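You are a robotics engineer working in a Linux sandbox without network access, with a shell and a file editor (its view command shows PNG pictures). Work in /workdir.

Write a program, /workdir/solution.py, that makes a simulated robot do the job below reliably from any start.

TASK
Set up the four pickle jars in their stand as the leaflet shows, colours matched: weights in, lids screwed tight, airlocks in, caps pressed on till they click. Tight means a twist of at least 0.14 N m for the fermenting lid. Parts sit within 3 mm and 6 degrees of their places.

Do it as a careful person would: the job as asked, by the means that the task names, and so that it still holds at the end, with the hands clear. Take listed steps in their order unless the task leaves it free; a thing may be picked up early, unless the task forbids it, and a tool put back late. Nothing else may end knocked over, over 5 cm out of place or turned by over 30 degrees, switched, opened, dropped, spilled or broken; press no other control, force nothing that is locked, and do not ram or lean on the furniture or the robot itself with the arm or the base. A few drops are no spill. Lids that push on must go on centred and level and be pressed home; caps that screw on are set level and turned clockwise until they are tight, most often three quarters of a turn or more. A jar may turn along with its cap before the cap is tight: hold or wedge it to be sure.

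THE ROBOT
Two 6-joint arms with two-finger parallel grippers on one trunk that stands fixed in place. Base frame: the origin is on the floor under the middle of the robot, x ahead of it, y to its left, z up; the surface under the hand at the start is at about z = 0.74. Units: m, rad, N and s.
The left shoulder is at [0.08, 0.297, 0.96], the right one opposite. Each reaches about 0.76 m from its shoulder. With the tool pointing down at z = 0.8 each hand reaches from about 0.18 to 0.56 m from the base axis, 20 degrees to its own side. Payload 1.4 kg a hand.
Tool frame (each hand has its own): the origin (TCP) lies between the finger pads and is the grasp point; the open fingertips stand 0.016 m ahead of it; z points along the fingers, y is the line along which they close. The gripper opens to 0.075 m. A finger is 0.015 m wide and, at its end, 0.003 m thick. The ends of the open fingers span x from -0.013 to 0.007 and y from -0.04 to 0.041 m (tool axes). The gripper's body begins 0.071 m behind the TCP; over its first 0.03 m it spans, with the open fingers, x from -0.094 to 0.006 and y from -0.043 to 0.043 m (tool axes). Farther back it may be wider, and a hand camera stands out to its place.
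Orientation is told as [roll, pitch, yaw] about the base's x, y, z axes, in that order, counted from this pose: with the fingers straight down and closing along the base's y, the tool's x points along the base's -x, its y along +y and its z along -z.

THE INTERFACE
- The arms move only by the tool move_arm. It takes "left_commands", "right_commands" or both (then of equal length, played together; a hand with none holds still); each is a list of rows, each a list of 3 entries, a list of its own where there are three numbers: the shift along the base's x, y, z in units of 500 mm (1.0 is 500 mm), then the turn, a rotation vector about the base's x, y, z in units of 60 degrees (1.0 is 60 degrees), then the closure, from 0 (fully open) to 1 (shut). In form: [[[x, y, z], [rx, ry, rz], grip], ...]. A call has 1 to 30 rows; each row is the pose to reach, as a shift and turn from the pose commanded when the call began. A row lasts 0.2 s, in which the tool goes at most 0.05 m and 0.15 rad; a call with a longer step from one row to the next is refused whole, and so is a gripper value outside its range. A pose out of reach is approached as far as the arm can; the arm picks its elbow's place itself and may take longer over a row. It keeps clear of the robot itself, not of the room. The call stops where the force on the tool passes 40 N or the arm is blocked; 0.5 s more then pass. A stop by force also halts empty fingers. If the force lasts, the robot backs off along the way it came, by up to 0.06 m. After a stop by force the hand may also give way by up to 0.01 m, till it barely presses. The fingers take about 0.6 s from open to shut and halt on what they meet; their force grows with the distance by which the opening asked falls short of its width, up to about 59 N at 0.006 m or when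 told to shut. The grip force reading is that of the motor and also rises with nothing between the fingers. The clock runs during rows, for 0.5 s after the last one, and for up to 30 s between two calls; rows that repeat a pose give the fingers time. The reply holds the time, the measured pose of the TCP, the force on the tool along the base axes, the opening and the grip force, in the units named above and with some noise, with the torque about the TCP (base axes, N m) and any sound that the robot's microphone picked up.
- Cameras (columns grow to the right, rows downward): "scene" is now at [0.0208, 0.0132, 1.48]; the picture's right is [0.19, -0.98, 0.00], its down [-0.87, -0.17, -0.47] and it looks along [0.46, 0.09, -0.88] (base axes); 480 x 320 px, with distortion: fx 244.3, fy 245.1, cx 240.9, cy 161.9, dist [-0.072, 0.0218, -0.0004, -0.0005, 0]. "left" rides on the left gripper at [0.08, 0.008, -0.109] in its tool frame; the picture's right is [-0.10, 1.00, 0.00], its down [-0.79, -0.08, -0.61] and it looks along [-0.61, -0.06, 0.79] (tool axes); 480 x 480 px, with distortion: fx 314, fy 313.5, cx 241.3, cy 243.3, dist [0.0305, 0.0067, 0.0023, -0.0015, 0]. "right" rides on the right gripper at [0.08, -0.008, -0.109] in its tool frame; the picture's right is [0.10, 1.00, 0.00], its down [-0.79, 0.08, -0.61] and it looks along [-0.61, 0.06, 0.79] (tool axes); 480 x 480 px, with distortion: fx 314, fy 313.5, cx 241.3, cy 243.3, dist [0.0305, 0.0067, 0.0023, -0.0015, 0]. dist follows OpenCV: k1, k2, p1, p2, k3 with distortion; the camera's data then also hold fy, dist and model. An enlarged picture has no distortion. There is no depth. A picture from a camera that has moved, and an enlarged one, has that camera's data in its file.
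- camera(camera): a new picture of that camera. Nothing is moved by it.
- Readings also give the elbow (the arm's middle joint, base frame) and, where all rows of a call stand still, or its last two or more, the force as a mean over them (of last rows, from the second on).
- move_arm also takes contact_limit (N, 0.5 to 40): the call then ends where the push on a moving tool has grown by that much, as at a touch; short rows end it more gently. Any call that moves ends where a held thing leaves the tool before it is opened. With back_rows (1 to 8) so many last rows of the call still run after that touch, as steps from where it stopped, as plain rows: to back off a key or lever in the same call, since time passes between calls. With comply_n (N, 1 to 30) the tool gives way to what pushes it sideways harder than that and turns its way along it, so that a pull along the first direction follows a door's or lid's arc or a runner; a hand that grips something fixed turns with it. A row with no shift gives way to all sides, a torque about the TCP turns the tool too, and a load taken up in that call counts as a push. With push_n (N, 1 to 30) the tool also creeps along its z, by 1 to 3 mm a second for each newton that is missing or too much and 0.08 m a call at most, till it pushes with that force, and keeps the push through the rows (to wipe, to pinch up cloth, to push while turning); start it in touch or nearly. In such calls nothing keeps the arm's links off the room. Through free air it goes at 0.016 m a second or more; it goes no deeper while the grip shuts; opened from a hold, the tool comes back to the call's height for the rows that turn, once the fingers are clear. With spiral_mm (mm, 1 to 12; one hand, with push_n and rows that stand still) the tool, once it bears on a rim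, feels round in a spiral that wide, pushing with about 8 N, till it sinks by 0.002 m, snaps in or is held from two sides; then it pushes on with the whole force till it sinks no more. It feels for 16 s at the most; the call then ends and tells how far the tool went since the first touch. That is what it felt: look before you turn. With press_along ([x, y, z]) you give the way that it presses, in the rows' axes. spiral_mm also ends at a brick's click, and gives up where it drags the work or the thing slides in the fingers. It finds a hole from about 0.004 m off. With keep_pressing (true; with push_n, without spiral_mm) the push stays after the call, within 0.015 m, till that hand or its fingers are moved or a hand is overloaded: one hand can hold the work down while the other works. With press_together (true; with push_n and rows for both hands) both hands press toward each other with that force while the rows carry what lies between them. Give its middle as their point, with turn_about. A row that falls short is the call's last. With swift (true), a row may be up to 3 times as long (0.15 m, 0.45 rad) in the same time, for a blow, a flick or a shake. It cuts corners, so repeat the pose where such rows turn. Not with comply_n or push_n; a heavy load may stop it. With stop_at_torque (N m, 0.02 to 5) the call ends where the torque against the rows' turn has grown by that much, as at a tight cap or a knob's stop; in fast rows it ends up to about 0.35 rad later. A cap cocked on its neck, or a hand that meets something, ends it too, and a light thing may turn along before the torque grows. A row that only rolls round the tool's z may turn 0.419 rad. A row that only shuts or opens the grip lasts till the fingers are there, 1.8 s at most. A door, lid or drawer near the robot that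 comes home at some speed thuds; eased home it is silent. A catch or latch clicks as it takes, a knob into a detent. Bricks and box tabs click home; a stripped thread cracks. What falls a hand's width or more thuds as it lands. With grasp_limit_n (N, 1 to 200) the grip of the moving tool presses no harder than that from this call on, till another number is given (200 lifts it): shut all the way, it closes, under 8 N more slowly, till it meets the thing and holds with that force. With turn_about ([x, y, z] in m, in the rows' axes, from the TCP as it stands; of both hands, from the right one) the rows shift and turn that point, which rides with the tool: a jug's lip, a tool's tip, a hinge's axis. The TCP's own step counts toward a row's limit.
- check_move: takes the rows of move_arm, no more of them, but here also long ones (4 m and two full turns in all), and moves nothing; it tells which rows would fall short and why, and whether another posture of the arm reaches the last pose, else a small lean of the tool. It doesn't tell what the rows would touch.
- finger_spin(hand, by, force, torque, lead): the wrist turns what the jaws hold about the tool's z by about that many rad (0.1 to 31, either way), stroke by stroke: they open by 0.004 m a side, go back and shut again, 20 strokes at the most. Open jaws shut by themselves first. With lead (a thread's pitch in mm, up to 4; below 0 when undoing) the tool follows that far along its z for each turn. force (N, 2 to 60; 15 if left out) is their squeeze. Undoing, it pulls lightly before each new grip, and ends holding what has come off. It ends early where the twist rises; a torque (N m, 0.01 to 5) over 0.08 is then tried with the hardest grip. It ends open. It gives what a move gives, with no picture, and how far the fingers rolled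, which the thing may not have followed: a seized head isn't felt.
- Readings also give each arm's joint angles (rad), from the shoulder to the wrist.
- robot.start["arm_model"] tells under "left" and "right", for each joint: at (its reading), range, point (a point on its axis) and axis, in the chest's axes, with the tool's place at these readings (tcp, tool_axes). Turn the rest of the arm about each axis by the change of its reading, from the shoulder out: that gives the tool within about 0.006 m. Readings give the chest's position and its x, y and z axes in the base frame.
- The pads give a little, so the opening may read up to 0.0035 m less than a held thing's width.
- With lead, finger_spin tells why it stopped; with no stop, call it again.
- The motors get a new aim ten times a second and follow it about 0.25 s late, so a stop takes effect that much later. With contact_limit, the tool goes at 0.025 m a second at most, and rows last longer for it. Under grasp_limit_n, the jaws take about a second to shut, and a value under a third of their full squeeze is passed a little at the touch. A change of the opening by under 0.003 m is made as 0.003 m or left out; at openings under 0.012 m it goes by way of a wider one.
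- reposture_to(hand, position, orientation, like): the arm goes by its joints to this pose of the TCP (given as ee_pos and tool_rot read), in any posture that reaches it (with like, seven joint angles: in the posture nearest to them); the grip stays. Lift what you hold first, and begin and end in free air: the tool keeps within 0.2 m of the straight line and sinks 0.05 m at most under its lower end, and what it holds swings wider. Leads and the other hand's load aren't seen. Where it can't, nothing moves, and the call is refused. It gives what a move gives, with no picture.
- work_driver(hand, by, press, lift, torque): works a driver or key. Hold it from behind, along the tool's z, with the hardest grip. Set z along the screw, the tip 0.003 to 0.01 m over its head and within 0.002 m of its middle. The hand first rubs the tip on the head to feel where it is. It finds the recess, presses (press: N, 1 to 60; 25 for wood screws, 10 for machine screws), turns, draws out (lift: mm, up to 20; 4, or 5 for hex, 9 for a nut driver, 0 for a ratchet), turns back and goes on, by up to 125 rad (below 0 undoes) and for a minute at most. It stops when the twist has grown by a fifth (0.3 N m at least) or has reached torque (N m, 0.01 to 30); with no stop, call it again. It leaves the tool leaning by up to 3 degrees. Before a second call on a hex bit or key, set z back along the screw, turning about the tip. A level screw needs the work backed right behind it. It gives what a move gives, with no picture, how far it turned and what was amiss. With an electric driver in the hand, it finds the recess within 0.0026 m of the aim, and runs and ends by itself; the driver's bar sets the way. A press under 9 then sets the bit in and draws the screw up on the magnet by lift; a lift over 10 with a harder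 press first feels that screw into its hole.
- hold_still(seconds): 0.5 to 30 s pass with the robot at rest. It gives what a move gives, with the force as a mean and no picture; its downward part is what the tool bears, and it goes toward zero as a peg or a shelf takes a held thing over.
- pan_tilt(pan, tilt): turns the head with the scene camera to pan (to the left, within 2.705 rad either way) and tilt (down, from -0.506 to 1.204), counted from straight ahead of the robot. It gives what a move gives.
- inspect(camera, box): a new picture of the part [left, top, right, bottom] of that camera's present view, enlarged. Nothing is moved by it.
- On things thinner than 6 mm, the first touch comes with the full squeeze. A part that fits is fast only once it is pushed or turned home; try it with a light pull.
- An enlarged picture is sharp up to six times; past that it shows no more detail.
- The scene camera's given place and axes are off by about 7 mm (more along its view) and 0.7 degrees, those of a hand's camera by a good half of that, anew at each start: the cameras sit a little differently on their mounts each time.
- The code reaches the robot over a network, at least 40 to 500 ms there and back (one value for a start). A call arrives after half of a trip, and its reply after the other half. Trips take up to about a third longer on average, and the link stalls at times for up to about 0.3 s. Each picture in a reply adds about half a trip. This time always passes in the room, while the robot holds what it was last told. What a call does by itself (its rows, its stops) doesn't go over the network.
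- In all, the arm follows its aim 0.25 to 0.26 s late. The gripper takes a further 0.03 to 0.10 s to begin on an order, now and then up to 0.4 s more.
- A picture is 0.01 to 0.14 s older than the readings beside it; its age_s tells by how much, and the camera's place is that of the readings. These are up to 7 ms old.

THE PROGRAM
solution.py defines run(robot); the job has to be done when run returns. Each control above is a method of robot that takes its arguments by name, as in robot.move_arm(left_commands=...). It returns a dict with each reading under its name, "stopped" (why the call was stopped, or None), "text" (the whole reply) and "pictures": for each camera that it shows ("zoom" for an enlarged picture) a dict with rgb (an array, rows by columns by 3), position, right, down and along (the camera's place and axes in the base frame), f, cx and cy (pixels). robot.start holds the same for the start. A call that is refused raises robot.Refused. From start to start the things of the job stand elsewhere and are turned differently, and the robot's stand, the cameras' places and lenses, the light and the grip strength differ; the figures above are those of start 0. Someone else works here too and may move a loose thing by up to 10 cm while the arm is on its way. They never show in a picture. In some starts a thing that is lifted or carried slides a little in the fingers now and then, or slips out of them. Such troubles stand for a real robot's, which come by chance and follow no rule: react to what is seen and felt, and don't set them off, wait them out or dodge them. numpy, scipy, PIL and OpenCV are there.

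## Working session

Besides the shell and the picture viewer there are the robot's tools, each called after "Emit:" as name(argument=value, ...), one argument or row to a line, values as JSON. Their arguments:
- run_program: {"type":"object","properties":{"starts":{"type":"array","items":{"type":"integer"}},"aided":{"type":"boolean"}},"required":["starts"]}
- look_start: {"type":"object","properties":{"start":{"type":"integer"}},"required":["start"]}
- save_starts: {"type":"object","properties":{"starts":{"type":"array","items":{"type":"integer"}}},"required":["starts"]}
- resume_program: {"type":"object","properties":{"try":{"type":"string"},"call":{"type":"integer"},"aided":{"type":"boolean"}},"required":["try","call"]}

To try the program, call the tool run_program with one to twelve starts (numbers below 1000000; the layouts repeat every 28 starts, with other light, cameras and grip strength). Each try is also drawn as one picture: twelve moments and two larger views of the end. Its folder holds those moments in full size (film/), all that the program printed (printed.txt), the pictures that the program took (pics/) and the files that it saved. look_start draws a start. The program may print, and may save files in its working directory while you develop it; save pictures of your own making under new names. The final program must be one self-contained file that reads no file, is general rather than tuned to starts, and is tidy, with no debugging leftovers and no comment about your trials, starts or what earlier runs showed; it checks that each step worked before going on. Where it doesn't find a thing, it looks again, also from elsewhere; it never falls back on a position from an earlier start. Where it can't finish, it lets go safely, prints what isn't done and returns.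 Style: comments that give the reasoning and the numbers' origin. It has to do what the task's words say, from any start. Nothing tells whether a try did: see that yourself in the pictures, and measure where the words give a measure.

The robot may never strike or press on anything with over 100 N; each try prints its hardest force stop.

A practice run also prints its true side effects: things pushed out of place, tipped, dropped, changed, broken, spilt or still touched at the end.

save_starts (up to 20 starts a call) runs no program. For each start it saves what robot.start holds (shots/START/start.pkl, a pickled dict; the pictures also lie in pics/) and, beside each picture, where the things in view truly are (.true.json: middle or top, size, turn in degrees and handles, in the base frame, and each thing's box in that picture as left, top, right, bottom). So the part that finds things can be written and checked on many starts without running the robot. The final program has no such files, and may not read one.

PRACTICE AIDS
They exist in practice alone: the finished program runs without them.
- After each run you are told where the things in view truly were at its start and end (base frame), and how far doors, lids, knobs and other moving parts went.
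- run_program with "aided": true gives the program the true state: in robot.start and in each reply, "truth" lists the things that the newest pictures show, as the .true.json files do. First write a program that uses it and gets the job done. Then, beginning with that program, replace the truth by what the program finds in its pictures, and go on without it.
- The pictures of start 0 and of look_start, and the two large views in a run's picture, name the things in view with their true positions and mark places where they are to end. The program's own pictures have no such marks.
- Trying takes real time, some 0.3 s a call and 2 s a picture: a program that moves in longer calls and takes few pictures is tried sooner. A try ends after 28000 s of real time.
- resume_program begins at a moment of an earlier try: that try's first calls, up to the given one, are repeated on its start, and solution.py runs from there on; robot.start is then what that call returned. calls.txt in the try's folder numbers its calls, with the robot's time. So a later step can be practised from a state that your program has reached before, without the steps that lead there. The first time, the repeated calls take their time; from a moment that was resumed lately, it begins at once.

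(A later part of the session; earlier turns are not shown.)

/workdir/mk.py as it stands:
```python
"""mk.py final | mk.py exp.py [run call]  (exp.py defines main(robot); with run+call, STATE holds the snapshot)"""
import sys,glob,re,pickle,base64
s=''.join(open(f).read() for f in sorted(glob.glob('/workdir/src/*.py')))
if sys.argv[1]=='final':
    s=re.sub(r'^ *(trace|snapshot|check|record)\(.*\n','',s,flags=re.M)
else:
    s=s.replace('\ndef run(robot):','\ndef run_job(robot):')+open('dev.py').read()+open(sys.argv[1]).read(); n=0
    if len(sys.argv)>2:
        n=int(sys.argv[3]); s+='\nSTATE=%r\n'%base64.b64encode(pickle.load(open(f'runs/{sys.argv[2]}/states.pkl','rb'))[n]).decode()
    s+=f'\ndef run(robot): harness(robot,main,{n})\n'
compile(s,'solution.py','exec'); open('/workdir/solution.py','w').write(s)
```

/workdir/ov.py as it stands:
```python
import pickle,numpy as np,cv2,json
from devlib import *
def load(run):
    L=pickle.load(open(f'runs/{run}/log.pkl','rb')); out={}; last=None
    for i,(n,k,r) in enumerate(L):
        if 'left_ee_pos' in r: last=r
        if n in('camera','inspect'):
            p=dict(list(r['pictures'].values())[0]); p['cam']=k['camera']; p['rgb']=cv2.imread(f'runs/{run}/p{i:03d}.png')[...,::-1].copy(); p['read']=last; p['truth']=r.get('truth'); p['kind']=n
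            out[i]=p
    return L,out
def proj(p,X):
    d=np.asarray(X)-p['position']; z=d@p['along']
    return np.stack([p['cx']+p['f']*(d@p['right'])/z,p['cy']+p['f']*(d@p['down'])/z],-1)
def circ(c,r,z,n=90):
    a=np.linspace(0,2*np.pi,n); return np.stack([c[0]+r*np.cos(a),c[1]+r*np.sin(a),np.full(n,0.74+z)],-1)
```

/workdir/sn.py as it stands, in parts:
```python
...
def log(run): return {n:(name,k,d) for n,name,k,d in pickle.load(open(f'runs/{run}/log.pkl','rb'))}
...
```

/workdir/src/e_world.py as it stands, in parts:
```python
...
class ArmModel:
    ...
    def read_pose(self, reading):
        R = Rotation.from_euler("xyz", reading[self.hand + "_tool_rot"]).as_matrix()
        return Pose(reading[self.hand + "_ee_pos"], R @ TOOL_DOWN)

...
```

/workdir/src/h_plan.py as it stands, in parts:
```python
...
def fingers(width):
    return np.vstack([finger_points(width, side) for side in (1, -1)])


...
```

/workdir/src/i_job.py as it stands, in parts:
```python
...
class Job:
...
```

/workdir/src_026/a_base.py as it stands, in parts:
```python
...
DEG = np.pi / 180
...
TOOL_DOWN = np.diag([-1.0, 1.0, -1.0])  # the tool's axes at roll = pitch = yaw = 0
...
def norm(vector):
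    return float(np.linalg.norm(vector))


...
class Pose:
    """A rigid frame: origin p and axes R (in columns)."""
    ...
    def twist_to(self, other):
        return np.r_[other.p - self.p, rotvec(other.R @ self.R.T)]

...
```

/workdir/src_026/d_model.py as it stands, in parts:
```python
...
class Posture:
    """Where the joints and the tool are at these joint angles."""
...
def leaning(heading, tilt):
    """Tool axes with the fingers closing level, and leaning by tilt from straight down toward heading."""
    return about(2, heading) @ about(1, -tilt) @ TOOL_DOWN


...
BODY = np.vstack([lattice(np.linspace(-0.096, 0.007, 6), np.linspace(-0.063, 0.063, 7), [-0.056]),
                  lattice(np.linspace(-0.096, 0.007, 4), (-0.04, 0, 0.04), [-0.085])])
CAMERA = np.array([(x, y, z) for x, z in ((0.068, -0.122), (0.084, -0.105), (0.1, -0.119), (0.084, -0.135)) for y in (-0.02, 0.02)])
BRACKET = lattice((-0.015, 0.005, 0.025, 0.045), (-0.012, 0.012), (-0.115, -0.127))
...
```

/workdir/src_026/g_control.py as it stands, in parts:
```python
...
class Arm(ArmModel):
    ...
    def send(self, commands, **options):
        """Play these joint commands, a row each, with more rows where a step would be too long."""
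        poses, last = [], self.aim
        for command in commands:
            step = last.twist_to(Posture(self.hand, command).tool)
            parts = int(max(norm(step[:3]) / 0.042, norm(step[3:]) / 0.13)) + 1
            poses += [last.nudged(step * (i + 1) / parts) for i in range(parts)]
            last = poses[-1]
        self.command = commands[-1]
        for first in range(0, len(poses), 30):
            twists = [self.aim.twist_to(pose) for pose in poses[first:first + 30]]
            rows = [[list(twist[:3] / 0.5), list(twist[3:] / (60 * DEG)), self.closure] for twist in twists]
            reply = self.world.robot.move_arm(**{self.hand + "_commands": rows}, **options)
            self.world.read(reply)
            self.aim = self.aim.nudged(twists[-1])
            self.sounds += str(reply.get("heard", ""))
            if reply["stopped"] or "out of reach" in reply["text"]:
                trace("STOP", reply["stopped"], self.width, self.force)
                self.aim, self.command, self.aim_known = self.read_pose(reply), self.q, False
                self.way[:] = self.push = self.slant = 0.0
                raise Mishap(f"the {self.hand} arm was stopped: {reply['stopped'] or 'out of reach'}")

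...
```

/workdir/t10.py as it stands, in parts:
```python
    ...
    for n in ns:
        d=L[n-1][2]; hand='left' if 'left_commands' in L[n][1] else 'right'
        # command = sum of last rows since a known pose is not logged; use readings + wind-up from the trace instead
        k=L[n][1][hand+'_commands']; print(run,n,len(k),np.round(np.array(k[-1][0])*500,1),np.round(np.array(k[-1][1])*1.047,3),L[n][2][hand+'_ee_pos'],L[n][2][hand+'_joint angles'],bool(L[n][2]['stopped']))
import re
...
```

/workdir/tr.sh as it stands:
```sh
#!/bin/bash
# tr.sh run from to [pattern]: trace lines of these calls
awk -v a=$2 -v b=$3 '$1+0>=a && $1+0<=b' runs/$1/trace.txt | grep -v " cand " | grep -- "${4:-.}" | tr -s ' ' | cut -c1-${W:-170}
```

```bash
cd /workdir && W=200 ./tr.sh 026_start115 505 590 "REP\|PLAN\|TRUTH\|MISHAP\|drive\|STOP" | head -70; sed -n 520,522p runs/026_start115/calls.txt | cut -c1-400
```

```text
506 drive left 37 short [ 2. 0. -8. 0. -2. 1.] xyz [ 1.3 -2.2 1.9] F [ 2. -0.8 -0.2] [-0.02 0.02 -0.04] w 0.0751 
507 TRUTH green lid [ 9.9 -9.1 -1.1] z 0.846 tilt 0/0.1
508 drive left 1 short [-2. 0. -1. 3. 1. -3.] xyz [-0.2 1.1 0.1] F [ 2.1 -0.9 0.3] [0.01 0.03 0.03] w 0.0751 
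510 drive left 5 short [ 1. -1. -3. 3. -2. 1.] xyz [-0.2 -1. 1.1] F [ 1.5 -0.5 6.7] [-0.01 -0.05 0.02] w 0.0583 
511 drive left 9 short [ -3. -7. -7. -3. -4. -35.] xyz [ 2.5 -0.2 4.7] F [ 1.4 -0.2 26.1] [ 0.19 -0.01 0.32] w 0.0583 
511 REP turn 550 26.5 0.32 [-2.2 0.8 -6.5]
512 drive left 9 short [ 3. 14. -1. 5. -0. -2.] xyz [-3. 0.2 -5.5] F [-1.3 -0.2 1.8] [0. 0.02 0. ] w 0.0583 
514 drive left 6 short [ 3. 1. -12. 4. 1. 0.] xyz [ 1.2 -2.1 2.5] F [-0.7 -0.6 -0.4] [ 0.01 -0.03 0. ] w 0.0751 
516 TRUTH green lid [ 9.3 -9.6 -0.3] z 0.846 tilt 0/0.8
516 REP seated green lid [ 0.2 -0.1 0.9] 0.6
516 PLAN yellow lid [0.2074 0.0491 0.74 ] yellow left -20 False 8.32 False
517 drive left 21 short [ 2. 2. -1. -4. 3. -2.] xyz [ 0.6 -0.8 -1.1] F [-0.5 -0.5 0.8] [ 0.06 -0.04 -0.01] w 0.0751 
519 TRUTH 
520 STOP None 0.0751 [0.9 0.4 0.7]
520 MISHAP the left arm was stopped: out of reach
522 drive left 27 short [-3. -1. -3. -2. -2. 1.] xyz [-0.1 0.6 1.6] F [ 1.4 -0.8 -0.6] [-0.04 0.02 0.02] w 0.0751 
528 PLAN yellow lid [0.2073 0.0491 0.74 ] yellow left -20 False 8.82 False
529 drive left 27 short [ 2. -3. 3. -3. 3. 1.] xyz [-0.3 0.2 0. ] F [-0.6 0.8 1.1] [ 0.01 0. -0.02] w 0.0751 
531 TRUTH 
532 STOP None 0.0751 [0.3 0.4 1.5]
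532 MISHAP the left arm was stopped: out of reach
534 drive left 27 short [ 4. -2. 4. -3. 5. 4.] xyz [ 0.2 -0.3 -0.5] F [ 0.7 0.1 -0.7] [-0.02 0.02 0.03] w 0.0751 
540 PLAN yellow lid [0.2073 0.049 0.74 ] yellow left -10 False 9.15 False
541 STOP None 0.0751 [ 0.6 -0.1 0.9]
541 MISHAP the left arm was stopped: out of reach
543 drive left 27 short [-2. 3. -2. 3. -3. -0.] xyz [ 0.1 0.2 -0.5] F [ 1.2 -0.2 0.6] [0. 0.04 0.02] w 0.0751 
549 PLAN yellow lid [0.2073 0.049 0.74 ] yellow right -10 False 9.18 False
551 STOP None 0.0751 [ 0.4 -0.7 0.3]
551 MISHAP the right arm was stopped: out of reach
554 drive right 31 short [ 2. 1. 2. -8. 1. 2.] xyz [ 1.5 -0.4 0.3] F [0.5 0.6 0.4] [-0.01 -0.03 0. ] w 0.0751 
560 PLAN yellow lid [0.2073 0.049 0.74 ] yellow left -20 False 9.32 False
561 drive left 27 short [-0. -6. 7. -3. -2. 1.] xyz [-0.8 0.6 0.3] F [0. 0.6 0.9] [ 0.01 0. -0.02] w 0.0751 
563 TRUTH 
564 STOP None 0.0751 [1. 0.5 1.3]
564 MISHAP the left arm was stopped: out of reach
565 drive left 2 short [ 1. -15. -5. 0. 2. 1.] xyz [ 1.9 -2.3 4.5] F [-0.1 0. -1. ] [-0.01 -0.03 -0.02] w 0.0751 
567 drive left 27 short [-6. -5. 3. -3. -4. -2.] xyz [-1. 0.4 0.4] F [ 0.7 -0.3 -0.9] [-0.02 0.04 0.03] w 0.0751 
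573 PLAN yellow lid [0.2073 0.049 0.74 ] yellow left -10 False 9.64 False
574 STOP None 0.0751 [ 1. -0.4 0.6]
574 MISHAP the left arm was stopped: out of reach
576 drive left 27 short [ 3. 2. 1. -0. 6. 3.] xyz [ 0.1 0.4 -0.7] F [ 0.6 -0.7 -1. ] [0. 0.01 0.06] w 0.0751 
582 PLAN yellow lid [0.2073 0.049 0.74 ] yellow right -10 False 9.68 False
584 STOP None 0.0751 [-1. -2.8 -0.1]
584 MISHAP the right arm was stopped: out of reach
587 drive right 31 short [-3. 0. -4. -3. -1. 1.] xyz [ 0.5 -0.9 1.8] F [ 0.4 0.5 -1.3] [-0.04 -0.01 0. ] w 0.0751 
520 897.0 s move_arm
521 898.0 s reposture_to
522 904.3 s move_arm
```

```bash
cd /workdir && cat sn.py; cat dev.py
```

```text
"""offline access to a run's snapshots, pictures and log"""
from dv import *
import dv,io,zlib
dv.record=dv.check=dv.snapshot=lambda *a:None
class Un(pickle.Unpickler):
    def persistent_load(s,i): return None if i=='ROBOT' else getattr(dv,i)
def state(run,n):
    S=pickle.load(open(f'runs/{run}/states.pkl','rb')); return Un(io.BytesIO(zlib.decompress(S[n]))).load()
def log(run): return {n:(name,k,d) for n,name,k,d in pickle.load(open(f'runs/{run}/log.pkl','rb'))}
def data(run,n,L=None):
    d=dict(list((L or log(run))[n][2]['pictures'].values())[0]); d['rgb']=cv2.imread(f'runs/{run}/p{n:04d}.jpg')[...,::-1].copy(); return d
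class End(Exception): pass
class Replay:
    """serves a run's logged replies in order; the calls must come in the same order"""
    Refused=RuntimeError
    def __init__(s,run,n=0,last=10**9):
        s.run,s.L,s.n,s.last=run,log(run),n,last
        if n==0:
            s.start=s.L[0][2]
            for c,p in s.start['pictures'].items(): p['rgb']=np.zeros((320 if c=='scene' else 480,480,3),np.uint8)
        Replay.me=s
    def __getattr__(s,name):
        def call(**k):
            s.n+=1
            if s.n not in s.L or s.n>s.last: raise End()
            nm,kk,d=s.L[s.n]; assert nm==name,(s.n,nm,name)
            if name in('inspect','camera'): return dict(d,pictures={list(d['pictures'])[0]:data(s.run,s.n,s.L)})
            return d
        return call
def truth(L):
    T=[]
    for n in sorted(L):
        for t in L[n][2].get('truth') or []:
            if not any(norm(np.array(u['centre'])-t['centre'])<0.02 for u in T): T.append(t)
    return T
def errors(W,T):
    E=[];P=[]
    for t in W.known():
        m=t.pose((0,-0.007,0.0135)) if t.kind=='stand' else t.middle
        x=min(T,key=lambda x:norm(np.array(x['centre'])-m))
        if norm(np.array(x['centre'])-m)<0.03: E.append((m-x['centre'])[:2]); P.append(m[:2]-[0.5,0])
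    E,P=np.array(E),np.array(P)
    A=np.vstack([np.c_[np.ones(len(P)),0*P[:,0],-P[:,1],P[:,0]],np.c_[0*P[:,0],np.ones(len(P)),P[:,0],P[:,1]]]); b=np.r_[E[:,0],E[:,1]]
    x=np.linalg.lstsq(A,b,rcond=None)[0]; r=b-A@x
    return f'shift {x[:2]*1e3} rot {x[2]*57:.2f} scale {x[3]*100:.2f}% rms {r.std()*1e3:.2f} max {abs(r).max()*1e3:.1f}'


# ---- development harness ----
import pickle, io, base64, zlib, time, traceback
np.set_printoptions(precision=4, suppress=True, linewidth=220)
TRACE = []
class Logged:
    def __init__(s, robot, n=0):
        s.r, s.n, s.log, s.start, s.Refused = robot, n, [], robot.start, robot.Refused
        Logged.me = s; s.keep('start', {}, robot.start)
    def keep(s, name, k, r):
        d = {a: b for a, b in r.items() if a != 'pictures'}
        d['pictures'] = {c: {a: b for a, b in p.items() if a != 'rgb'} for c, p in r.get('pictures', {}).items()}
        if name in ('camera', 'inspect'):
            cv2.imwrite('p%04d.jpg' % s.n, list(r['pictures'].values())[0]['rgb'][..., ::-1], [1, 95])
        s.log.append((s.n, name, k, d))
    def __getattr__(s, name):
        def call(**k):
            r = getattr(s.r, name)(**k); s.n += 1; s.keep(name, k, r); return r
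        return call
def trace(*a):
    TRACE.append('%d ' % Logged.me.n + ' '.join(str(x) for x in a))
class Pk(pickle.Pickler):
    def persistent_id(s, o):
        if isinstance(o, Logged): return 'ROBOT'
        if isinstance(o, type) and globals().get(o.__name__) is o and o.__module__ == Pose.__module__: return o.__name__
class Un(pickle.Unpickler):
    def persistent_load(s, i): return Logged.me if i == 'ROBOT' else globals()[i]
STATES = {}
def snapshot(job):
    b = io.BytesIO(); cov = job.world.belief.cov; Pk(b).dump(job); STATES[Logged.me.n] = zlib.compress(b.getvalue()); trace('SNAP')
def restore(text): return Un(io.BytesIO(zlib.decompress(base64.b64decode(text)))).load()
def harness(robot, main, n=0):
    r = Logged(robot, n)
    try: main(r)
    except Exception: trace(traceback.format_exc()); print(traceback.format_exc()[-600:])
    finally:
        pickle.dump(r.log, open('log.pkl', 'wb')); pickle.dump(STATES, open('states.pkl', 'wb')); open('trace.txt', 'w').write('\n'.join(TRACE) + '\n')
KIND = {'stand': 'stand', 'jar': 'jar', 'weight': 'weight', 'airlock': 'airlock', 'lid': 'lid', 'cap': 'cap'}
def check(things):
    """aided only: estimate minus truth (mm), with the stand's own error for reference"""
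    T = next((d['truth'] for _, _, _, d in Logged.me.log[::-1] if d.get('truth')), None)
    if not T: return
    out = []
    for t in things:
        c = [x for x in T if t.kind == x['name'].split()[-1]]
        if not c: continue
        m = t.pose((0, -0.007, 0.0135)) if t.kind == 'stand' else t.middle
        x = min(c, key=lambda x: norm(np.array(x['centre']) - m))
        if norm(np.array(x['centre']) - m) < 0.03: out.append(f"{t} {np.round((m - x['centre']) * 1e3, 1)} z {x['centre'][2]} tilt {x['tilt']}/{np.degrees(np.arccos(min(1, t.pose.z[2]))):.1f}")
    trace('  TRUTH', '; '.join(out))
RECORDS = []
def record(*a):
    RECORDS.append((Logged.me.n,) + a); pickle.dump(RECORDS, open('records.pkl', 'wb')) if len(RECORDS) % 10 == 0 else None
```

```bash
cd /workdir && cat > /tmp/a.py <<'E'
from sn import *
L=log('026_start115')
for n in (520,532,541,551,564,584,594):
    nm,k,d=L[n]
    t=d['text']; i=t.find('reach')
    h='left' if 'left_commands' in k else 'right'
    print(n,h,len(k.get(h+'_commands',[])),d[h+'_ee_pos'],d[h+'_tool_rot'],d[h+'_joint angles'] if h+'_joint angles' in d else [x for x in d if 'joint' in x]); print('   ',t[max(0,i-150):i+250].replace('\n',' | '))
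E
python3 - < /tmp/a.py; W=200 ./tr.sh 026_start115 585 700 "REP\|PLAN\|MISHAP\|STOP" | head -20; cat dv.py | head -30
```

```text
520 left 7 [0.1968, 0.0535, 0.8702] [-0.093, 0.365, -0.548] [0.892, 0.56, 0.0, 1.677, 1.22, 1.363, 0.328]
    : 0.0751 | left_gripper_force: 0.1 | left_joint angles: [0.892, 0.56, 0.0, 1.677, 1.22, 1.363, 0.328] | left_elbow: [0.1601, 0.175, 1.184] | left hand out of reach, approached as far as the arm can: row 1 (row 1: the arm would meet the robot's body; short by 0.005 m and 0.0 rad) | right_ee_pos: [0.2781, -0.4097, 1.178] | right_tool_rot: [-0.098, -0.86, -0.337] | right_ft_force: [-0.5, 0.3, 0.7] | right_ft_torque:
532 left 7 [0.1968, 0.053, 0.8696] [-0.093, 0.368, -0.548] [0.892, 0.565, 0.0, 1.674, 1.222, 1.361, 0.326]
     0.0751 | left_gripper_force: 0.1 | left_joint angles: [0.892, 0.565, 0.0, 1.674, 1.222, 1.361, 0.326] | left_elbow: [0.161, 0.174, 1.183] | left hand out of reach, approached as far as the arm can: row 1 (row 1: the arm would meet the robot's body; short by 0.006 m and 0.0 rad) | right_ee_pos: [0.2781, -0.4097, 1.178] | right_tool_rot: [-0.096, -0.86, -0.338] | right_ft_force: [1.3, 0.7, 0.7] | right_ft_torque: 
541 left 28 [0.196, 0.052, 0.872] [-0.087, 0.185, -0.543] [0.925, 0.401, 0.0, 1.831, 1.051, 1.421, 0.379]
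    .0751 | left_gripper_force: 0.1 | left_joint angles: [0.925, 0.401, 0.0, 1.831, 1.051, 1.421, 0.379] | left_elbow: [0.1341, 0.2019, 1.203] | left hand out of reach, approached as far as the arm can: row 27 (row 27: the arm would meet the robot's body; short by 0.003 m and 0.0 rad) | right_ee_pos: [0.278, -0.4097, 1.178] | right_tool_rot: [-0.096, -0.86, -0.338] | right_ft_force: [-0.1, 0.7, 0.1] | right_ft_torque
551 right 3 [0.1914, 0.0757, 0.8769] [0.04, 0.096, 0.719] [1.155, 0.771, 0.0, 1.19, 1.251, 1.494, 0.436]
     | right_gripper_force: 0.1 | right_joint angles: [1.155, 0.771, 0.0, 1.19, 1.251, 1.494, 0.436] | right_elbow: [0.1421, -0.1129, 1.1491] | right hand out of reach, approached as far as the arm can: row 1 (row 1: the arm would meet the robot's body; short by 0.003 m and 0.0 rad) | right joints allow a turn about the tool's z of: [1.571, -2.618] | chest position: [-0.0001, -0.0001, 0.96] | chest axes: [[1.0, 0.0
564 left 7 [0.1975, 0.0518, 0.861] [-0.091, 0.363, -0.55] [0.895, 0.579, 0.0, 1.684, 1.192, 1.365, 0.328]
    0.0751 | left_gripper_force: 0.1 | left_joint angles: [0.895, 0.579, 0.0, 1.684, 1.192, 1.365, 0.328] | left_elbow: [0.163, 0.1719, 1.181] | left hand out of reach, approached as far as the arm can: row 2 (row 2: the arm would meet the robot's body; short by 0.009 m and 0.0 rad) | right_ee_pos: [0.2784, -0.409, 1.1755] | right_tool_rot: [-0.1, -0.853, -0.325] | right_ft_force: [0.0, 0.1, -0.7] | right_ft_torque: 
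584 right 3 [0.1907, 0.0763, 0.877] [0.04, 0.096, 0.722] [1.157, 0.771, 0.0, 1.189, 1.251, 1.494, 0.435]
    1 | right_gripper_force: 0.0 | right_joint angles: [1.157, 0.771, 0.0, 1.189, 1.251, 1.494, 0.435] | right_elbow: [0.142, -0.1128, 1.149] | right hand out of reach, approached as far as the arm can: row 2 (row 2: the arm would meet the robot's body; short by 0.014 m and 0.0 rad) | right joints allow a turn about the tool's z of: [1.571, -2.618] | chest position: [-0.0001, -0.0001, 0.96] | chest axes: [[1.0, 0.0
594 left 28 [0.1969, 0.0526, 0.8708] [-0.091, 0.363, -0.543] [0.894, 0.559, 0.0, 1.676, 1.22, 1.363, 0.335]
    clock: 1032.5 | left_ee_pos: [0.1969, 0.0526, 0.8708] | left_tool_rot: [-0.091, 0.363, -0.543] | left_ft_force: [0.8, 0.6, 1.1] | left_ft_torque: [0.02, 0.0, -0.02] | left_width: 0.0751 | left_gripper_force: 0.0 | left_joint angles: [0.894, 0.559, 0.0, 1.676, 1.2
593 PLAN yellow lid [0.2073 0.049 0.7401] yellow left -20 False 9.82 False
597 STOP None 0.0751 [-0.2 1.3 1.1]
597 MISHAP the left arm was stopped: out of reach
605 PLAN yellow lid [0.2073 0.0489 0.7401] yellow right -20 False 9.97 False
627 REP seated yellow lid None 0.1
627 PLAN yellow lid [ 0.2731 -0.062 0.74 ] yellow right 20 True 0.52 True
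652 REP down yellow lid 20 [-0.9 -0.3 4.6]
653 REP sunk yellow lid [-1. -0.7 4.2]
658 REP seated yellow lid [-0.1 -0.7 5. ] 0.4
658 PLAN screw right 10 37
667 REP turn 45 10.0 0.03 [-1.7 -0.9 2.7]
668 REP turn 90 10.0 0.02 [-1.5 -1.1 1.9]
669 REP turn 135 10.0 0.09 [-2. -0.6 2.1]
670 REP turn 180 10.0 0.03 [-2.2 -1.6 2. ]
679 REP turn 225 10.0 0.04 [-1.1 -0.5 -0.3]
680 REP turn 270 10.0 0.03 [-0.4 -0.6 -0.7]
681 REP turn 315 10.0 0.06 [-0.2 -2.1 -0.6]
682 REP turn 360 10.0 0.02 [-1.9 -2.8 -0.9]
691 REP turn 405 10.0 0.02 [-1.5 -1.5 -1.4]
692 REP turn 450 10.0 0.13 [-1.9 -1. -2. ]
import pickle,sys,json,time
import numpy as np
np.set_printoptions(precision=4,suppress=True,linewidth=200)
import glob
def trace(*a):
    if VERBOSE: print(*a)
VERBOSE=False
for f in sorted(glob.glob('/workdir/'+__import__('os').environ.get('SRC','src')+'/*.py')): exec(compile(open(f).read(),f,'exec'))
import ov
JC={'cabbage':'green','radish':'red','carrot':'yellow','beetroot':'purple'}
def kind_of(t):
    n=t['name']
    if 'stand' in n: return 'stand',None
    if 'jar' in n: return 'jar',JC[n.split()[1]]
    if 'weight' in n: return 'weight',None
    if 'cap' in n: return 'cap',None
    if 'lid' in n: return 'lid',None
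    return 'airlock',None
def truth_scene(T):
    out=[]
    for t in T:
        k,c=kind_of(t)
        if t['tilt']: continue
        if k=='stand':
            R=rot(UP*t['yaw']*DEG); out.append((k,c,Pose(np.r_[t['centre'][:2],0.74]+R@[0,0.007,0],R)))
        else: out.append((k,c,Pose(np.r_[t['centre'][:2],0.74])))
    return out
def draw(pic,fits,scale=2,im=None):
    if im is None: im=cv2.resize(pic.rgb,None,fx=scale,fy=scale,interpolation=cv2.INTER_CUBIC)
    for f in fits:
```

```bash
cd /workdir && cat > /tmp/a.py <<'E'
from sn import *
import glob
def dist(P,fx=0.165,tz=0.853):
    u,v=P[:,0]-fx,P[:,2]-tz
    return (np.hypot(np.maximum(u,0),np.maximum(v,0))+np.minimum(np.maximum(u,v),0))
out=[]
for r in sorted(glob.glob('runs/02[016]_*')):
    L=log(r[5:])
    for n,(nm,k,d) in L.items():
        for h in ('left','right'):
            if nm=='move_arm' and h+'_commands' in k:
                T=Pose(d[h+'_ee_pos'],Rotation.from_euler('xyz',d[h+'_tool_rot']).as_matrix()@TOOL_DOWN)
                P=T(np.vstack([fingers(round(d[h+'_width'],3)),CAMERA,BRACKET,BODY]))
                D=dist(P); i=D.argmin()
                if D[i]<0.03 or "robot's body" in d['text']: out.append((round(D[i]*1e3,1),r[5:],n,h,"STOP" if "robot's body" in d['text'] else '',P[i].round(3),i))
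out.sort(key=lambda x:x[0])
for o in out[:45]: print(*o)
print([o[:3] for o in out if o[4]])
E
python3 - < /tmp/a.py
```

```text
-24.1 026_start115 968 right  [ 0.107 -0.479  0.829] 107
-23.5 026_start115 966 right  [ 0.108 -0.479  0.829] 107
0.1 026_start119 216 left  [0.134 0.441 0.853] 106
0.3 026_start115 372 right  [ 0.165 -0.251  0.831] 109
0.6 021_start119 323 left  [0.135 0.442 0.854] 106
0.7 026_start115 370 right  [ 0.166 -0.251  0.832] 109
0.9 026_start119 214 left  [0.134 0.442 0.854] 106
1.0 026_start115 963 right  [ 0.108 -0.479  0.854] 107
1.0 026_start115 965 right  [ 0.108 -0.479  0.854] 107
1.2 021_start119 321 left  [0.135 0.442 0.854] 106
1.4 026_start115 564 left STOP [0.166 0.022 0.852] 55
1.9 026_start114 564 left  [ 0.167 -0.322  0.853] 142
2.2 021_start114 594 left  [ 0.167 -0.321  0.853] 142
2.2 026_start114 566 left  [ 0.167 -0.323  0.853] 142
2.3 026_start119 539 right  [ 0.167 -0.116  0.824] 109
2.9 026_start119 544 right  [ 0.168 -0.116  0.853] 109
3.0 026_start115 565 left  [0.166 0.027 0.856] 54
3.1 026_start119 541 right  [ 0.168 -0.116  0.824] 109
3.3 026_start114 561 left  [ 0.168 -0.278  0.848] 163
3.3 026_start119 542 right  [ 0.168 -0.115  0.823] 109
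3.3 026_start119 543 right  [ 0.168 -0.115  0.822] 109
3.4 021_start114 596 left  [ 0.168 -0.322  0.853] 142
3.4 026_start114 563 left  [ 0.168 -0.277  0.846] 163
3.5 021_start114 591 left  [ 0.168 -0.275  0.844] 163
3.5 026_start114 567 left  [ 0.169 -0.292  0.853] 156
3.6 021_start114 593 left  [ 0.169 -0.275  0.843] 163
3.8 021_start114 597 left  [ 0.169 -0.322  0.854] 142
4.7 026_start115 969 right  [ 0.107 -0.478  0.858] 107
5.6 021_start114 598 left  [ 0.171 -0.29   0.852] 156
5.9 026_start119 538 right  [ 0.168 -0.117  0.858] 109
6.5 021_start121 94 right  [0.172 0.117 0.838] 109
6.5 026_start119 536 right  [ 0.169 -0.118  0.858] 109
7.2 026_start115 203 left  [0.172 0.352 0.855] 109
7.3 026_start115 201 left  [0.172 0.352 0.855] 109
7.3 026_start115 561 left  [0.166 0.023 0.86 ] 55
7.4 026_start117 502 left  [0.172 0.015 0.848] 163
7.8 026_start115 529 left  [0.166 0.023 0.861] 55
7.8 026_start115 532 left STOP [0.166 0.023 0.861] 55
7.9 026_start117 503 left  [0.173 0.013 0.813] 163
8.2 026_start115 541 left STOP [0.167 0.021 0.861] 55
8.2 026_start117 500 left  [0.173 0.014 0.848] 163
8.3 026_start117 505 left  [0.173 0.013 0.812] 163
8.4 026_start115 520 left STOP [0.166 0.023 0.861] 55
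8.4 026_start117 506 left  [0.173 0.015 0.841] 163
8.5 026_start115 373 right  [ 0.165 -0.252  0.861] 109
[(np.float64(1.4), '026_start115', 564), (np.float64(7.8), '026_start115', 532), (np.float64(8.2), '026_start115', 541), (np.float64(8.4), '026_start115', 520), (np.float64(8.6), '026_start115', 574), (np.float64(8.8), '026_start115', 597), (np.float64(9.3), '026_start115', 551), (np.float64(9.3), '026_start115', 584)]
```

```bash
cd /workdir && cat > xp.py <<'E'
def main(robot):
    import re
    job=Job(robot); arm=job.world.arms['left']
    def probe(a,b):
        tw=[arm.aim.twist_to(p) for p in (a,b)]
        rows=[[list(t[:3]/0.5),list(t[3:]/(60*DEG)),0.0] for t in tw]
        r=robot.check_move(left_commands=rows)
        return r['text']
    first=True
    for y in (-0.05,0.0,0.05,0.1,0.15,0.25,0.35):
        out=[]
        for z in (0.78,0.82,0.85,0.87,0.885,0.9):
            R=leaning(0,-30*DEG)
            t=probe(Pose([0.26,y,z],R),Pose([0.13,y,z],R))
            if first: print(t[:600]); first=False
            m=re.findall(r'row (\d): ([^;]*); short by ([\d.]+)',t)
            out.append(' '.join(f"{a}{'B' if 'body' in b else '?'}{0.13+float(c):.3f}" for a,b,c in m) or '-')
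        print(y,out)
E
python3 mk.py xp.py
```

```text
(no output)
```

Emit:
run_program(
  starts=[115],
)

```text
start 115: the program ran to its end; ended at 8 s after 42 calls; force stops 0; side effects: none; picture: runs/027_start115/film.png
truly, at the start (base frame, m): pickle stand middle [0.413, -0.078, 0.753], turned -91.0 degrees; fermenting cabbage jar middle [0.429, -0.345, 0.787], turned -116.0 degrees; pickling weight middle [0.44, 0.47, 0.751], turned 50.0 degrees; airlock middle [0.577, 0.199, 0.777], turned -142.0 degrees; fermenting radish jar middle [0.647, 0.332, 0.787], turned 131.0 degrees; pickling weight middle [0.582, 0.05, 0.751], turned -54.0 degrees; airlock middle [0.561, -0.055, 0.777], turned -158.0 degrees; fermenting carrot jar middle [0.554, -0.141, 0.787], turned -105.0 degrees; pickling weight middle [0.291, 0.405, 0.751], turned -101.0 degrees; airlock middle [0.275, 0.253, 0.777], turned 179.0 degrees; fermenting beetroot jar middle [0.434, 0.183, 0.787], turned -173.0 degrees; pickling weight middle [0.42, 0.301, 0.751], turned 101.0 degrees; airlock middle [0.31, 0.129, 0.777], turned 25.0 degrees; fermenting lid middle [0.302, -0.009, 0.753], turned -145.0 degrees; airlock cap middle [0.343, -0.431, 0.746], turned 64.0 degrees; fermenting lid middle [0.307, -0.244, 0.753], turned -90.0 degrees
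truly, at the end (base frame, m): pickle stand middle [0.413, -0.078, 0.753], turned -91.0 degrees; fermenting cabbage jar middle [0.429, -0.345, 0.787], turned -116.0 degrees; pickling weight middle [0.44, 0.47, 0.751], turned 50.0 degrees; airlock middle [0.577, 0.199, 0.777], turned -142.0 degrees; fermenting radish jar middle [0.647, 0.332, 0.787], turned 131.0 degrees; pickling weight middle [0.582, 0.05, 0.751], turned -54.0 degrees; airlock middle [0.561, -0.055, 0.777], turned -158.0 degrees; fermenting carrot jar middle [0.554, -0.141, 0.787], turned -105.0 degrees; pickling weight middle [0.291, 0.405, 0.751], turned -101.0 degrees; airlock middle [0.275, 0.253, 0.777], turned 179.0 degrees; fermenting beetroot jar middle [0.434, 0.183, 0.787], turned -173.0 degrees; pickling weight middle [0.42, 0.301, 0.751], turned 101.0 degrees; airlock middle [0.31, 0.129, 0.777], turned 25.0 degrees; fermenting lid middle [0.302, -0.009, 0.753], turned -145.0 degrees; airlock cap middle [0.343, -0.431, 0.746], turned 64.0 degrees; fermenting lid middle [0.307, -0.244, 0.753], turned -90.0 degrees
left hand would fall short: row 1, 2 (row 1: the arm would meet the other arm; short by 0.119 m and 0.244 rad; no clear posture reaches the last pose from here)
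-0.05 ['1?0.249', '1?0.239', '1?0.230', '1?0.221', '1?0.215', '1?0.208']
0.0 ['1?0.178', '1?0.166', '1?0.161', '1?0.161', '1?0.161', '1?0.161']
0.05 ['2B0.164', '2B0.179', '2B0.179', '2B0.177', '-', '-']
0.1 ['2B0.164', '2B0.179', '2B0.179', '2B0.177', '-', '-']
0.15 ['2B0.164', '2B0.179', '2B0.179', '2B0.177', '-', '-']
0.25 ['2B0.164', '2B0.179', '2B0.179', '2B0.177', '2B0.137', '-']
0.35 ['2B0.164', '2B0.179', '2B0.179', '2B0.177', '-', '-']
```

```bash
cd /workdir && cat ed.py | head -30; grep -n "PLATE" src/*.py; sed -n '/^class Block/,/^class World/p' src/f_survey.py; W=200 ./tr.sh 026_start114 590 612 "REP\|PLAN\|MISHAP\|STOP\|drive"; W=200 ./tr.sh 026_start119 225 290 "REP\|PLAN\|MISHAP\|STOP\|TRUTH\|LOST"
```

```text
"""ed.py: replace a whole def/class-method by name. usage: from ed import *; sub(file, old, new); redef(file, new_source)"""
import re
def sub(f,a,b,n=1):
    f='/workdir/src/'+f; s=open(f).read()
    assert s.count(a)>=1,('missing',a[:60]); assert n!=1 or s.count(a)==1,('ambiguous',a[:60])
    open(f,'w').write(s.replace(a,b))
def redef(f,src,after=None):
    """replace each def in src (same indentation) or insert it after def `after`"""
    p='/workdir/src/'+f; s=open(p).read()
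    src=src.strip('\n'); ind=re.match(r' *',src).group()
    for part in re.split(r'\n+(?=%s(?:def|class) )'%ind,src):
        name=re.match(r' *(?:def|class) (\w+)',part).group(1)
        def span(n):
            ms=list(re.finditer(r'^%s(?:def|class) %s\b.*\n(?:(?:%s +.*)?\n)*'%(ind,n,ind),s,re.M))
            assert len(ms)<=1,('ambiguous',n)
            return (ms[0].start(),ms[0].start()+len(ms[0].group().rstrip('\n'))) if ms else None
        m=span(name)
        if m: s=s[:m[0]]+part+s[m[1]:]
        else:
            m=span(after); assert m,('no place for',name); s=s[:m[1]]+('\n\n' if ind else '\n\n\n')+part+s[m[1]:]
        after=name
    open(p,'w').write(s)
def undef(f,name,ind='    '):
    p='/workdir/src/'+f; s=open(p).read()
    s,n=re.subn(r'^%s(?:def|class) %s\b.*\n(?:(?:%s +.*)?\n)*'%(ind,name,ind),'',s,flags=re.M); assert n==1
    open(p,'w').write(s)
src/d_model.py:110:PLATE = lattice((0.1, 0.17), (-0.38, 0.38), (0.83, 0.853))  # the front of the plate that carries the arms
src/f_survey.py:159:        for hull in hulls + [PLATE] * (camera is self.head):
class Block:
    """An obstacle: a rectangle (middle, heading, half sides), widened by radius, solid up to top."""

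    def __init__(self, middle, heading, half, top, radius=0.0):
        self.middle, self.heading, self.half = np.array(middle[:2], float), heading, np.array(half, float)
        self.top, self.radius = top, radius

    @classmethod
    def around(cls, points, top):
        middle, sides, angle = cv2.minAreaRect(points[:, :2].astype(np.float32))
        return cls(middle, angle * DEG, np.array(sides) / 2, top)

    def outside(self, points):
        """How far the points lie outside it, seen from above; negative within."""
        over = np.abs((np.asarray(points)[..., :2] - self.middle) @ about(2, self.heading)[:2, :2]) - self.half
        return np.linalg.norm(np.maximum(over, 0), axis=-1) + np.minimum(over.max(-1), 0) - self.radius


def block_of(thing):
    pose = thing.pose
    if thing.kind == "stand":
        return Block(pose((STAND_LOW + STAND_HIGH) / 2), np.arctan2(*pose.R[1::-1, 0]), (STAND_HIGH - STAND_LOW)[:2] / 2,
                     TABLE_Z + STAND_HIGH[2])
    height, radius = HEIGHT[thing.kind], RADIUS[thing.kind]
    if is_lying(pose):
        return Block(thing.middle, np.arctan2(*pose.z[1::-1]), (height / 2, radius), thing.middle[2] + radius)
    return Block(thing.middle, 0, (0, 0), pose.p[2] + height, radius)


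class World:
591 drive left 5 short [-0. -5. 2. -4. 4. -3.] xyz [1.1 0.3 2.4] F [ 3. -1.8 6.6] [-0.06 -0.06 -0.07] w 0.059 
592 drive left 10 short [ 1. 0. -6. -1. 1. -15.] xyz [ 1.6 -0.8 2.2] F [ 0.4 -0.3 8.9] [-0.04 0.11 0.1 ] w 0.059 
592 REP turn 45 10.0 0.1 [-1.6 1.1 0.3]
593 drive left 10 short [ 1. -2. 2. -7. -2. -13.] xyz [ 1.3 -1. 1.4] F [-2.1 0.2 11.1] [-0.02 0.18 0.12] w 0.059 
593 REP turn 90 10.0 0.12 [-1.6 1.1 -1.1]
594 drive left 5 short [ -1. -4. -1. -6. -8. -16.] xyz [ 2.1 -1.3 3.2] F [-1.5 0.9 19.4] [-0.01 0.15 0.07] w 0.059 
594 REP turn 105 18.7 0.07 [-2.4 1.5 -4.2]
595 drive left 7 short [ 0. 12. 1. 10. 6. -2.] xyz [-2.5 2.5 -7.7] F [ 4.7 -2.1 1.5] [0.03 0.09 0.05] w 0.059 
597 drive left 22 short [-0. -3. 3. -3. 2. -1.] xyz [0.5 0.3 0.8] F [ 2.1 -0.7 0. ] [ 0.02 0.09 -0.09] w 0.075 
599 drive left 1 short [ 1. 8. -25. 12. 1. 2.] xyz [ 1.4 -2.1 2.6] F [ 0.7 -1.8 -1. ] [ 0.03 0.01 -0.02] w 0.075 
600 drive left 1 short [ 0. -0. -7. 2. 1. 1.] xyz [ 1. -1. 2.4] F [ 0.6 0. -0.2] [0.04 0.01 0.04] w 0.075 
601 drive left 1 short [ 0. -1. 20. -10. -1. -2.] xyz [-2. 1.3 -5.4] F [-2. 2.2 -0.6] [ 0.01 -0.04 -0.05] w 0.075 
602 drive left 1 short [ 1. 3. -12. 6. 4. 0.] xyz [ 0.7 -0.9 1.8] F [-2.8 2.6 -0.3] [ 0.03 -0.01 0.05] w 0.075 
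604 drive left 5 short [-2. 1. -5. 2. 2. -3.] xyz [1.2 1. 1.2] F [ 2.6 -0.8 5.5] [-0.11 -0.06 0. ] w 0.0588 
605 STOP stopped in row 8 (left hand): the arm was blocked; the commanded pose is now the measured one 0.0588 [ 1. -1. 3.1]
605 MISHAP the left arm was stopped: stopped in row 8 (left hand): the arm was blocked; the commanded pose is now the measured one
607 drive left 1 short [ 0. 0. 0. -0. 0. 0.] xyz [-0.1 -0.1 -0.1] F [ 0.2 -0.3 1.6] [ 0.02 -0.1 0.06] w 0.0588 
609 drive left 5 short [ -2. -4. -19. -11. 9. 1.] xyz [ 7.1 -2.1 9.6] F [-1.8 1.2 -2. ] [-0.02 -0.01 -0.01] w 0.0748 
612 drive left 37 short [ 0. -2. 0. -2. 6. 2.] xyz [-0.5 0.6 0.7] F [ 0. 0. -1.4] [ 0.02 -0.01 0. ] w 0.0748 
230 TRUTH weight [-7.7 12.5 -0.1] z 0.862 tilt 1/1.4
231 REP down weight 10 [-1.4 0.3 0.3]
231 REP sunk weight [-1.4 0.3 0.3]
233 REP centred [-0.5 -0. 2.5]
238 TRUTH weight [-7.1 12.6 -0.3] z 0.832 tilt 0/0.2
238 REP seated weight [-0.3 -0.4 -0. ] 0.1
238 PLAN weight [0.1837 0.1971 0.74 ] yellow left -10 False 8.23 False
241 TRUTH weight [-10.4 7.1 0.5] z 0.751 tilt 0/0.0
243 TRUTH weight [-10.3 7.2 0.5] z 0.751 tilt 0/0.0
246 TRUTH weight [-10.3 7.2 0.5] z 0.751 tilt 0/0.0
246 MISHAP the weight is not where it should be
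254 LOST []
254 PLAN weight [0.1837 0.1971 0.74 ] yellow left -10 False 8.73 False
257 TRUTH weight [-10.3 7.1 0.5] z 0.751 tilt 0/0.0
259 TRUTH weight [-10.3 7.1 0.5] z 0.751 tilt 0/0.0
262 TRUTH weight [-10.3 7.1 0.5] z 0.751 tilt 0/0.0
262 MISHAP the weight is not where it should be
270 LOST []
270 PLAN weight [0.1837 0.197 0.74 ] yellow left -20 False 8.89 False
273 TRUTH weight [-10.3 7. 0.5] z 0.751 tilt 0/0.0
275 TRUTH weight [-10.4 7. 0.5] z 0.751 tilt 0/0.0
278 TRUTH weight [-10.4 7. -0.5] z 0.752 tilt 0/0.0
281 TRUTH weight [-10.8 7.4 0.2] z 0.781 tilt 0/0.1
284 TRUTH weight [-13.1 10.6 -0.2] z 0.782 tilt 0/0.4
```

```bash
cd /workdir && cat > /tmp/a.py <<'E'
from sn import *
import glob
out=[]
for r in sorted(glob.glob('runs/026_*')):
    L=log(r[5:]); R=pickle.load(open(r+'/records.pkl','rb'))
    for x in R:
        if x[1]=='from' and np.max(x[7])>12:
            n,_,h,q,path,cmd,load,push,free=x
            d=L[n+1][2]
            T=Pose(d[h+'_ee_pos'],Rotation.from_euler('xyz',d[h+'_tool_rot']).as_matrix()@TOOL_DOWN)
            T0=Posture(h,q).tool
            C=[Posture(h,c).tool for c in cmd]
            out.append((round(max(norm(c.p-T0.p) for c in C),3),round(norm(C[-1].p-T.p),3),round(norm(T.twist_to(C[-1])[3:]),2),len(cmd),r[5:],n+1,np.round(np.max(push),1),round(np.arccos(-T.z[2])/DEG),'STOP' if d['stopped'] else ''))
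out.sort(key=lambda x:-x[1])
print(len(out))
for o in out[:14]: print(*o)
print([o for o in out if o[-1]])
E
python3 - < /tmp/a.py; SRC=src_026 python3 zv.py weight 026_start119:243,246,259,275 >/dev/null 2>&1; sed -n 241,247p runs/026_start119/calls.txt
```

```text
365
0.14 0.142 0.44 7 026_start114 605 20.5 38 STOP
0.133 0.13 0.36 5 026_start113 532 25.0 37 
0.128 0.124 0.32 5 026_start118 542 26.5 31 
0.131 0.123 0.35 5 026_start114 594 18.7 37 
0.119 0.116 0.29 5 026_start118 541 25.0 33 
0.115 0.115 0.3 5 026_start114 662 22.0 34 
0.118 0.111 0.31 8 026_start113 531 23.5 37 
0.114 0.105 0.25 4 026_start113 524 22.0 36 
0.106 0.105 0.26 5 026_start123 613 23.5 29 
0.11 0.104 0.25 6 026_start113 523 20.5 36 
0.109 0.102 0.25 9 026_start118 540 23.5 33 
0.102 0.102 0.25 5 026_start139 656 22.0 29 
0.104 0.101 0.23 5 026_start139 567 26.5 20 
0.104 0.1 0.26 7 026_start114 661 20.5 33 
[(0.14, 0.142, 0.44, 7, '026_start114', 605, np.float64(20.5), 38, 'STOP')]
241 375.8 s inspect
242 377.9 s move_arm
243 378.0 s inspect
244 381.7 s hold_still
245 381.8 s inspect
246 382.1 s inspect
247 384.8 s move_arm
```

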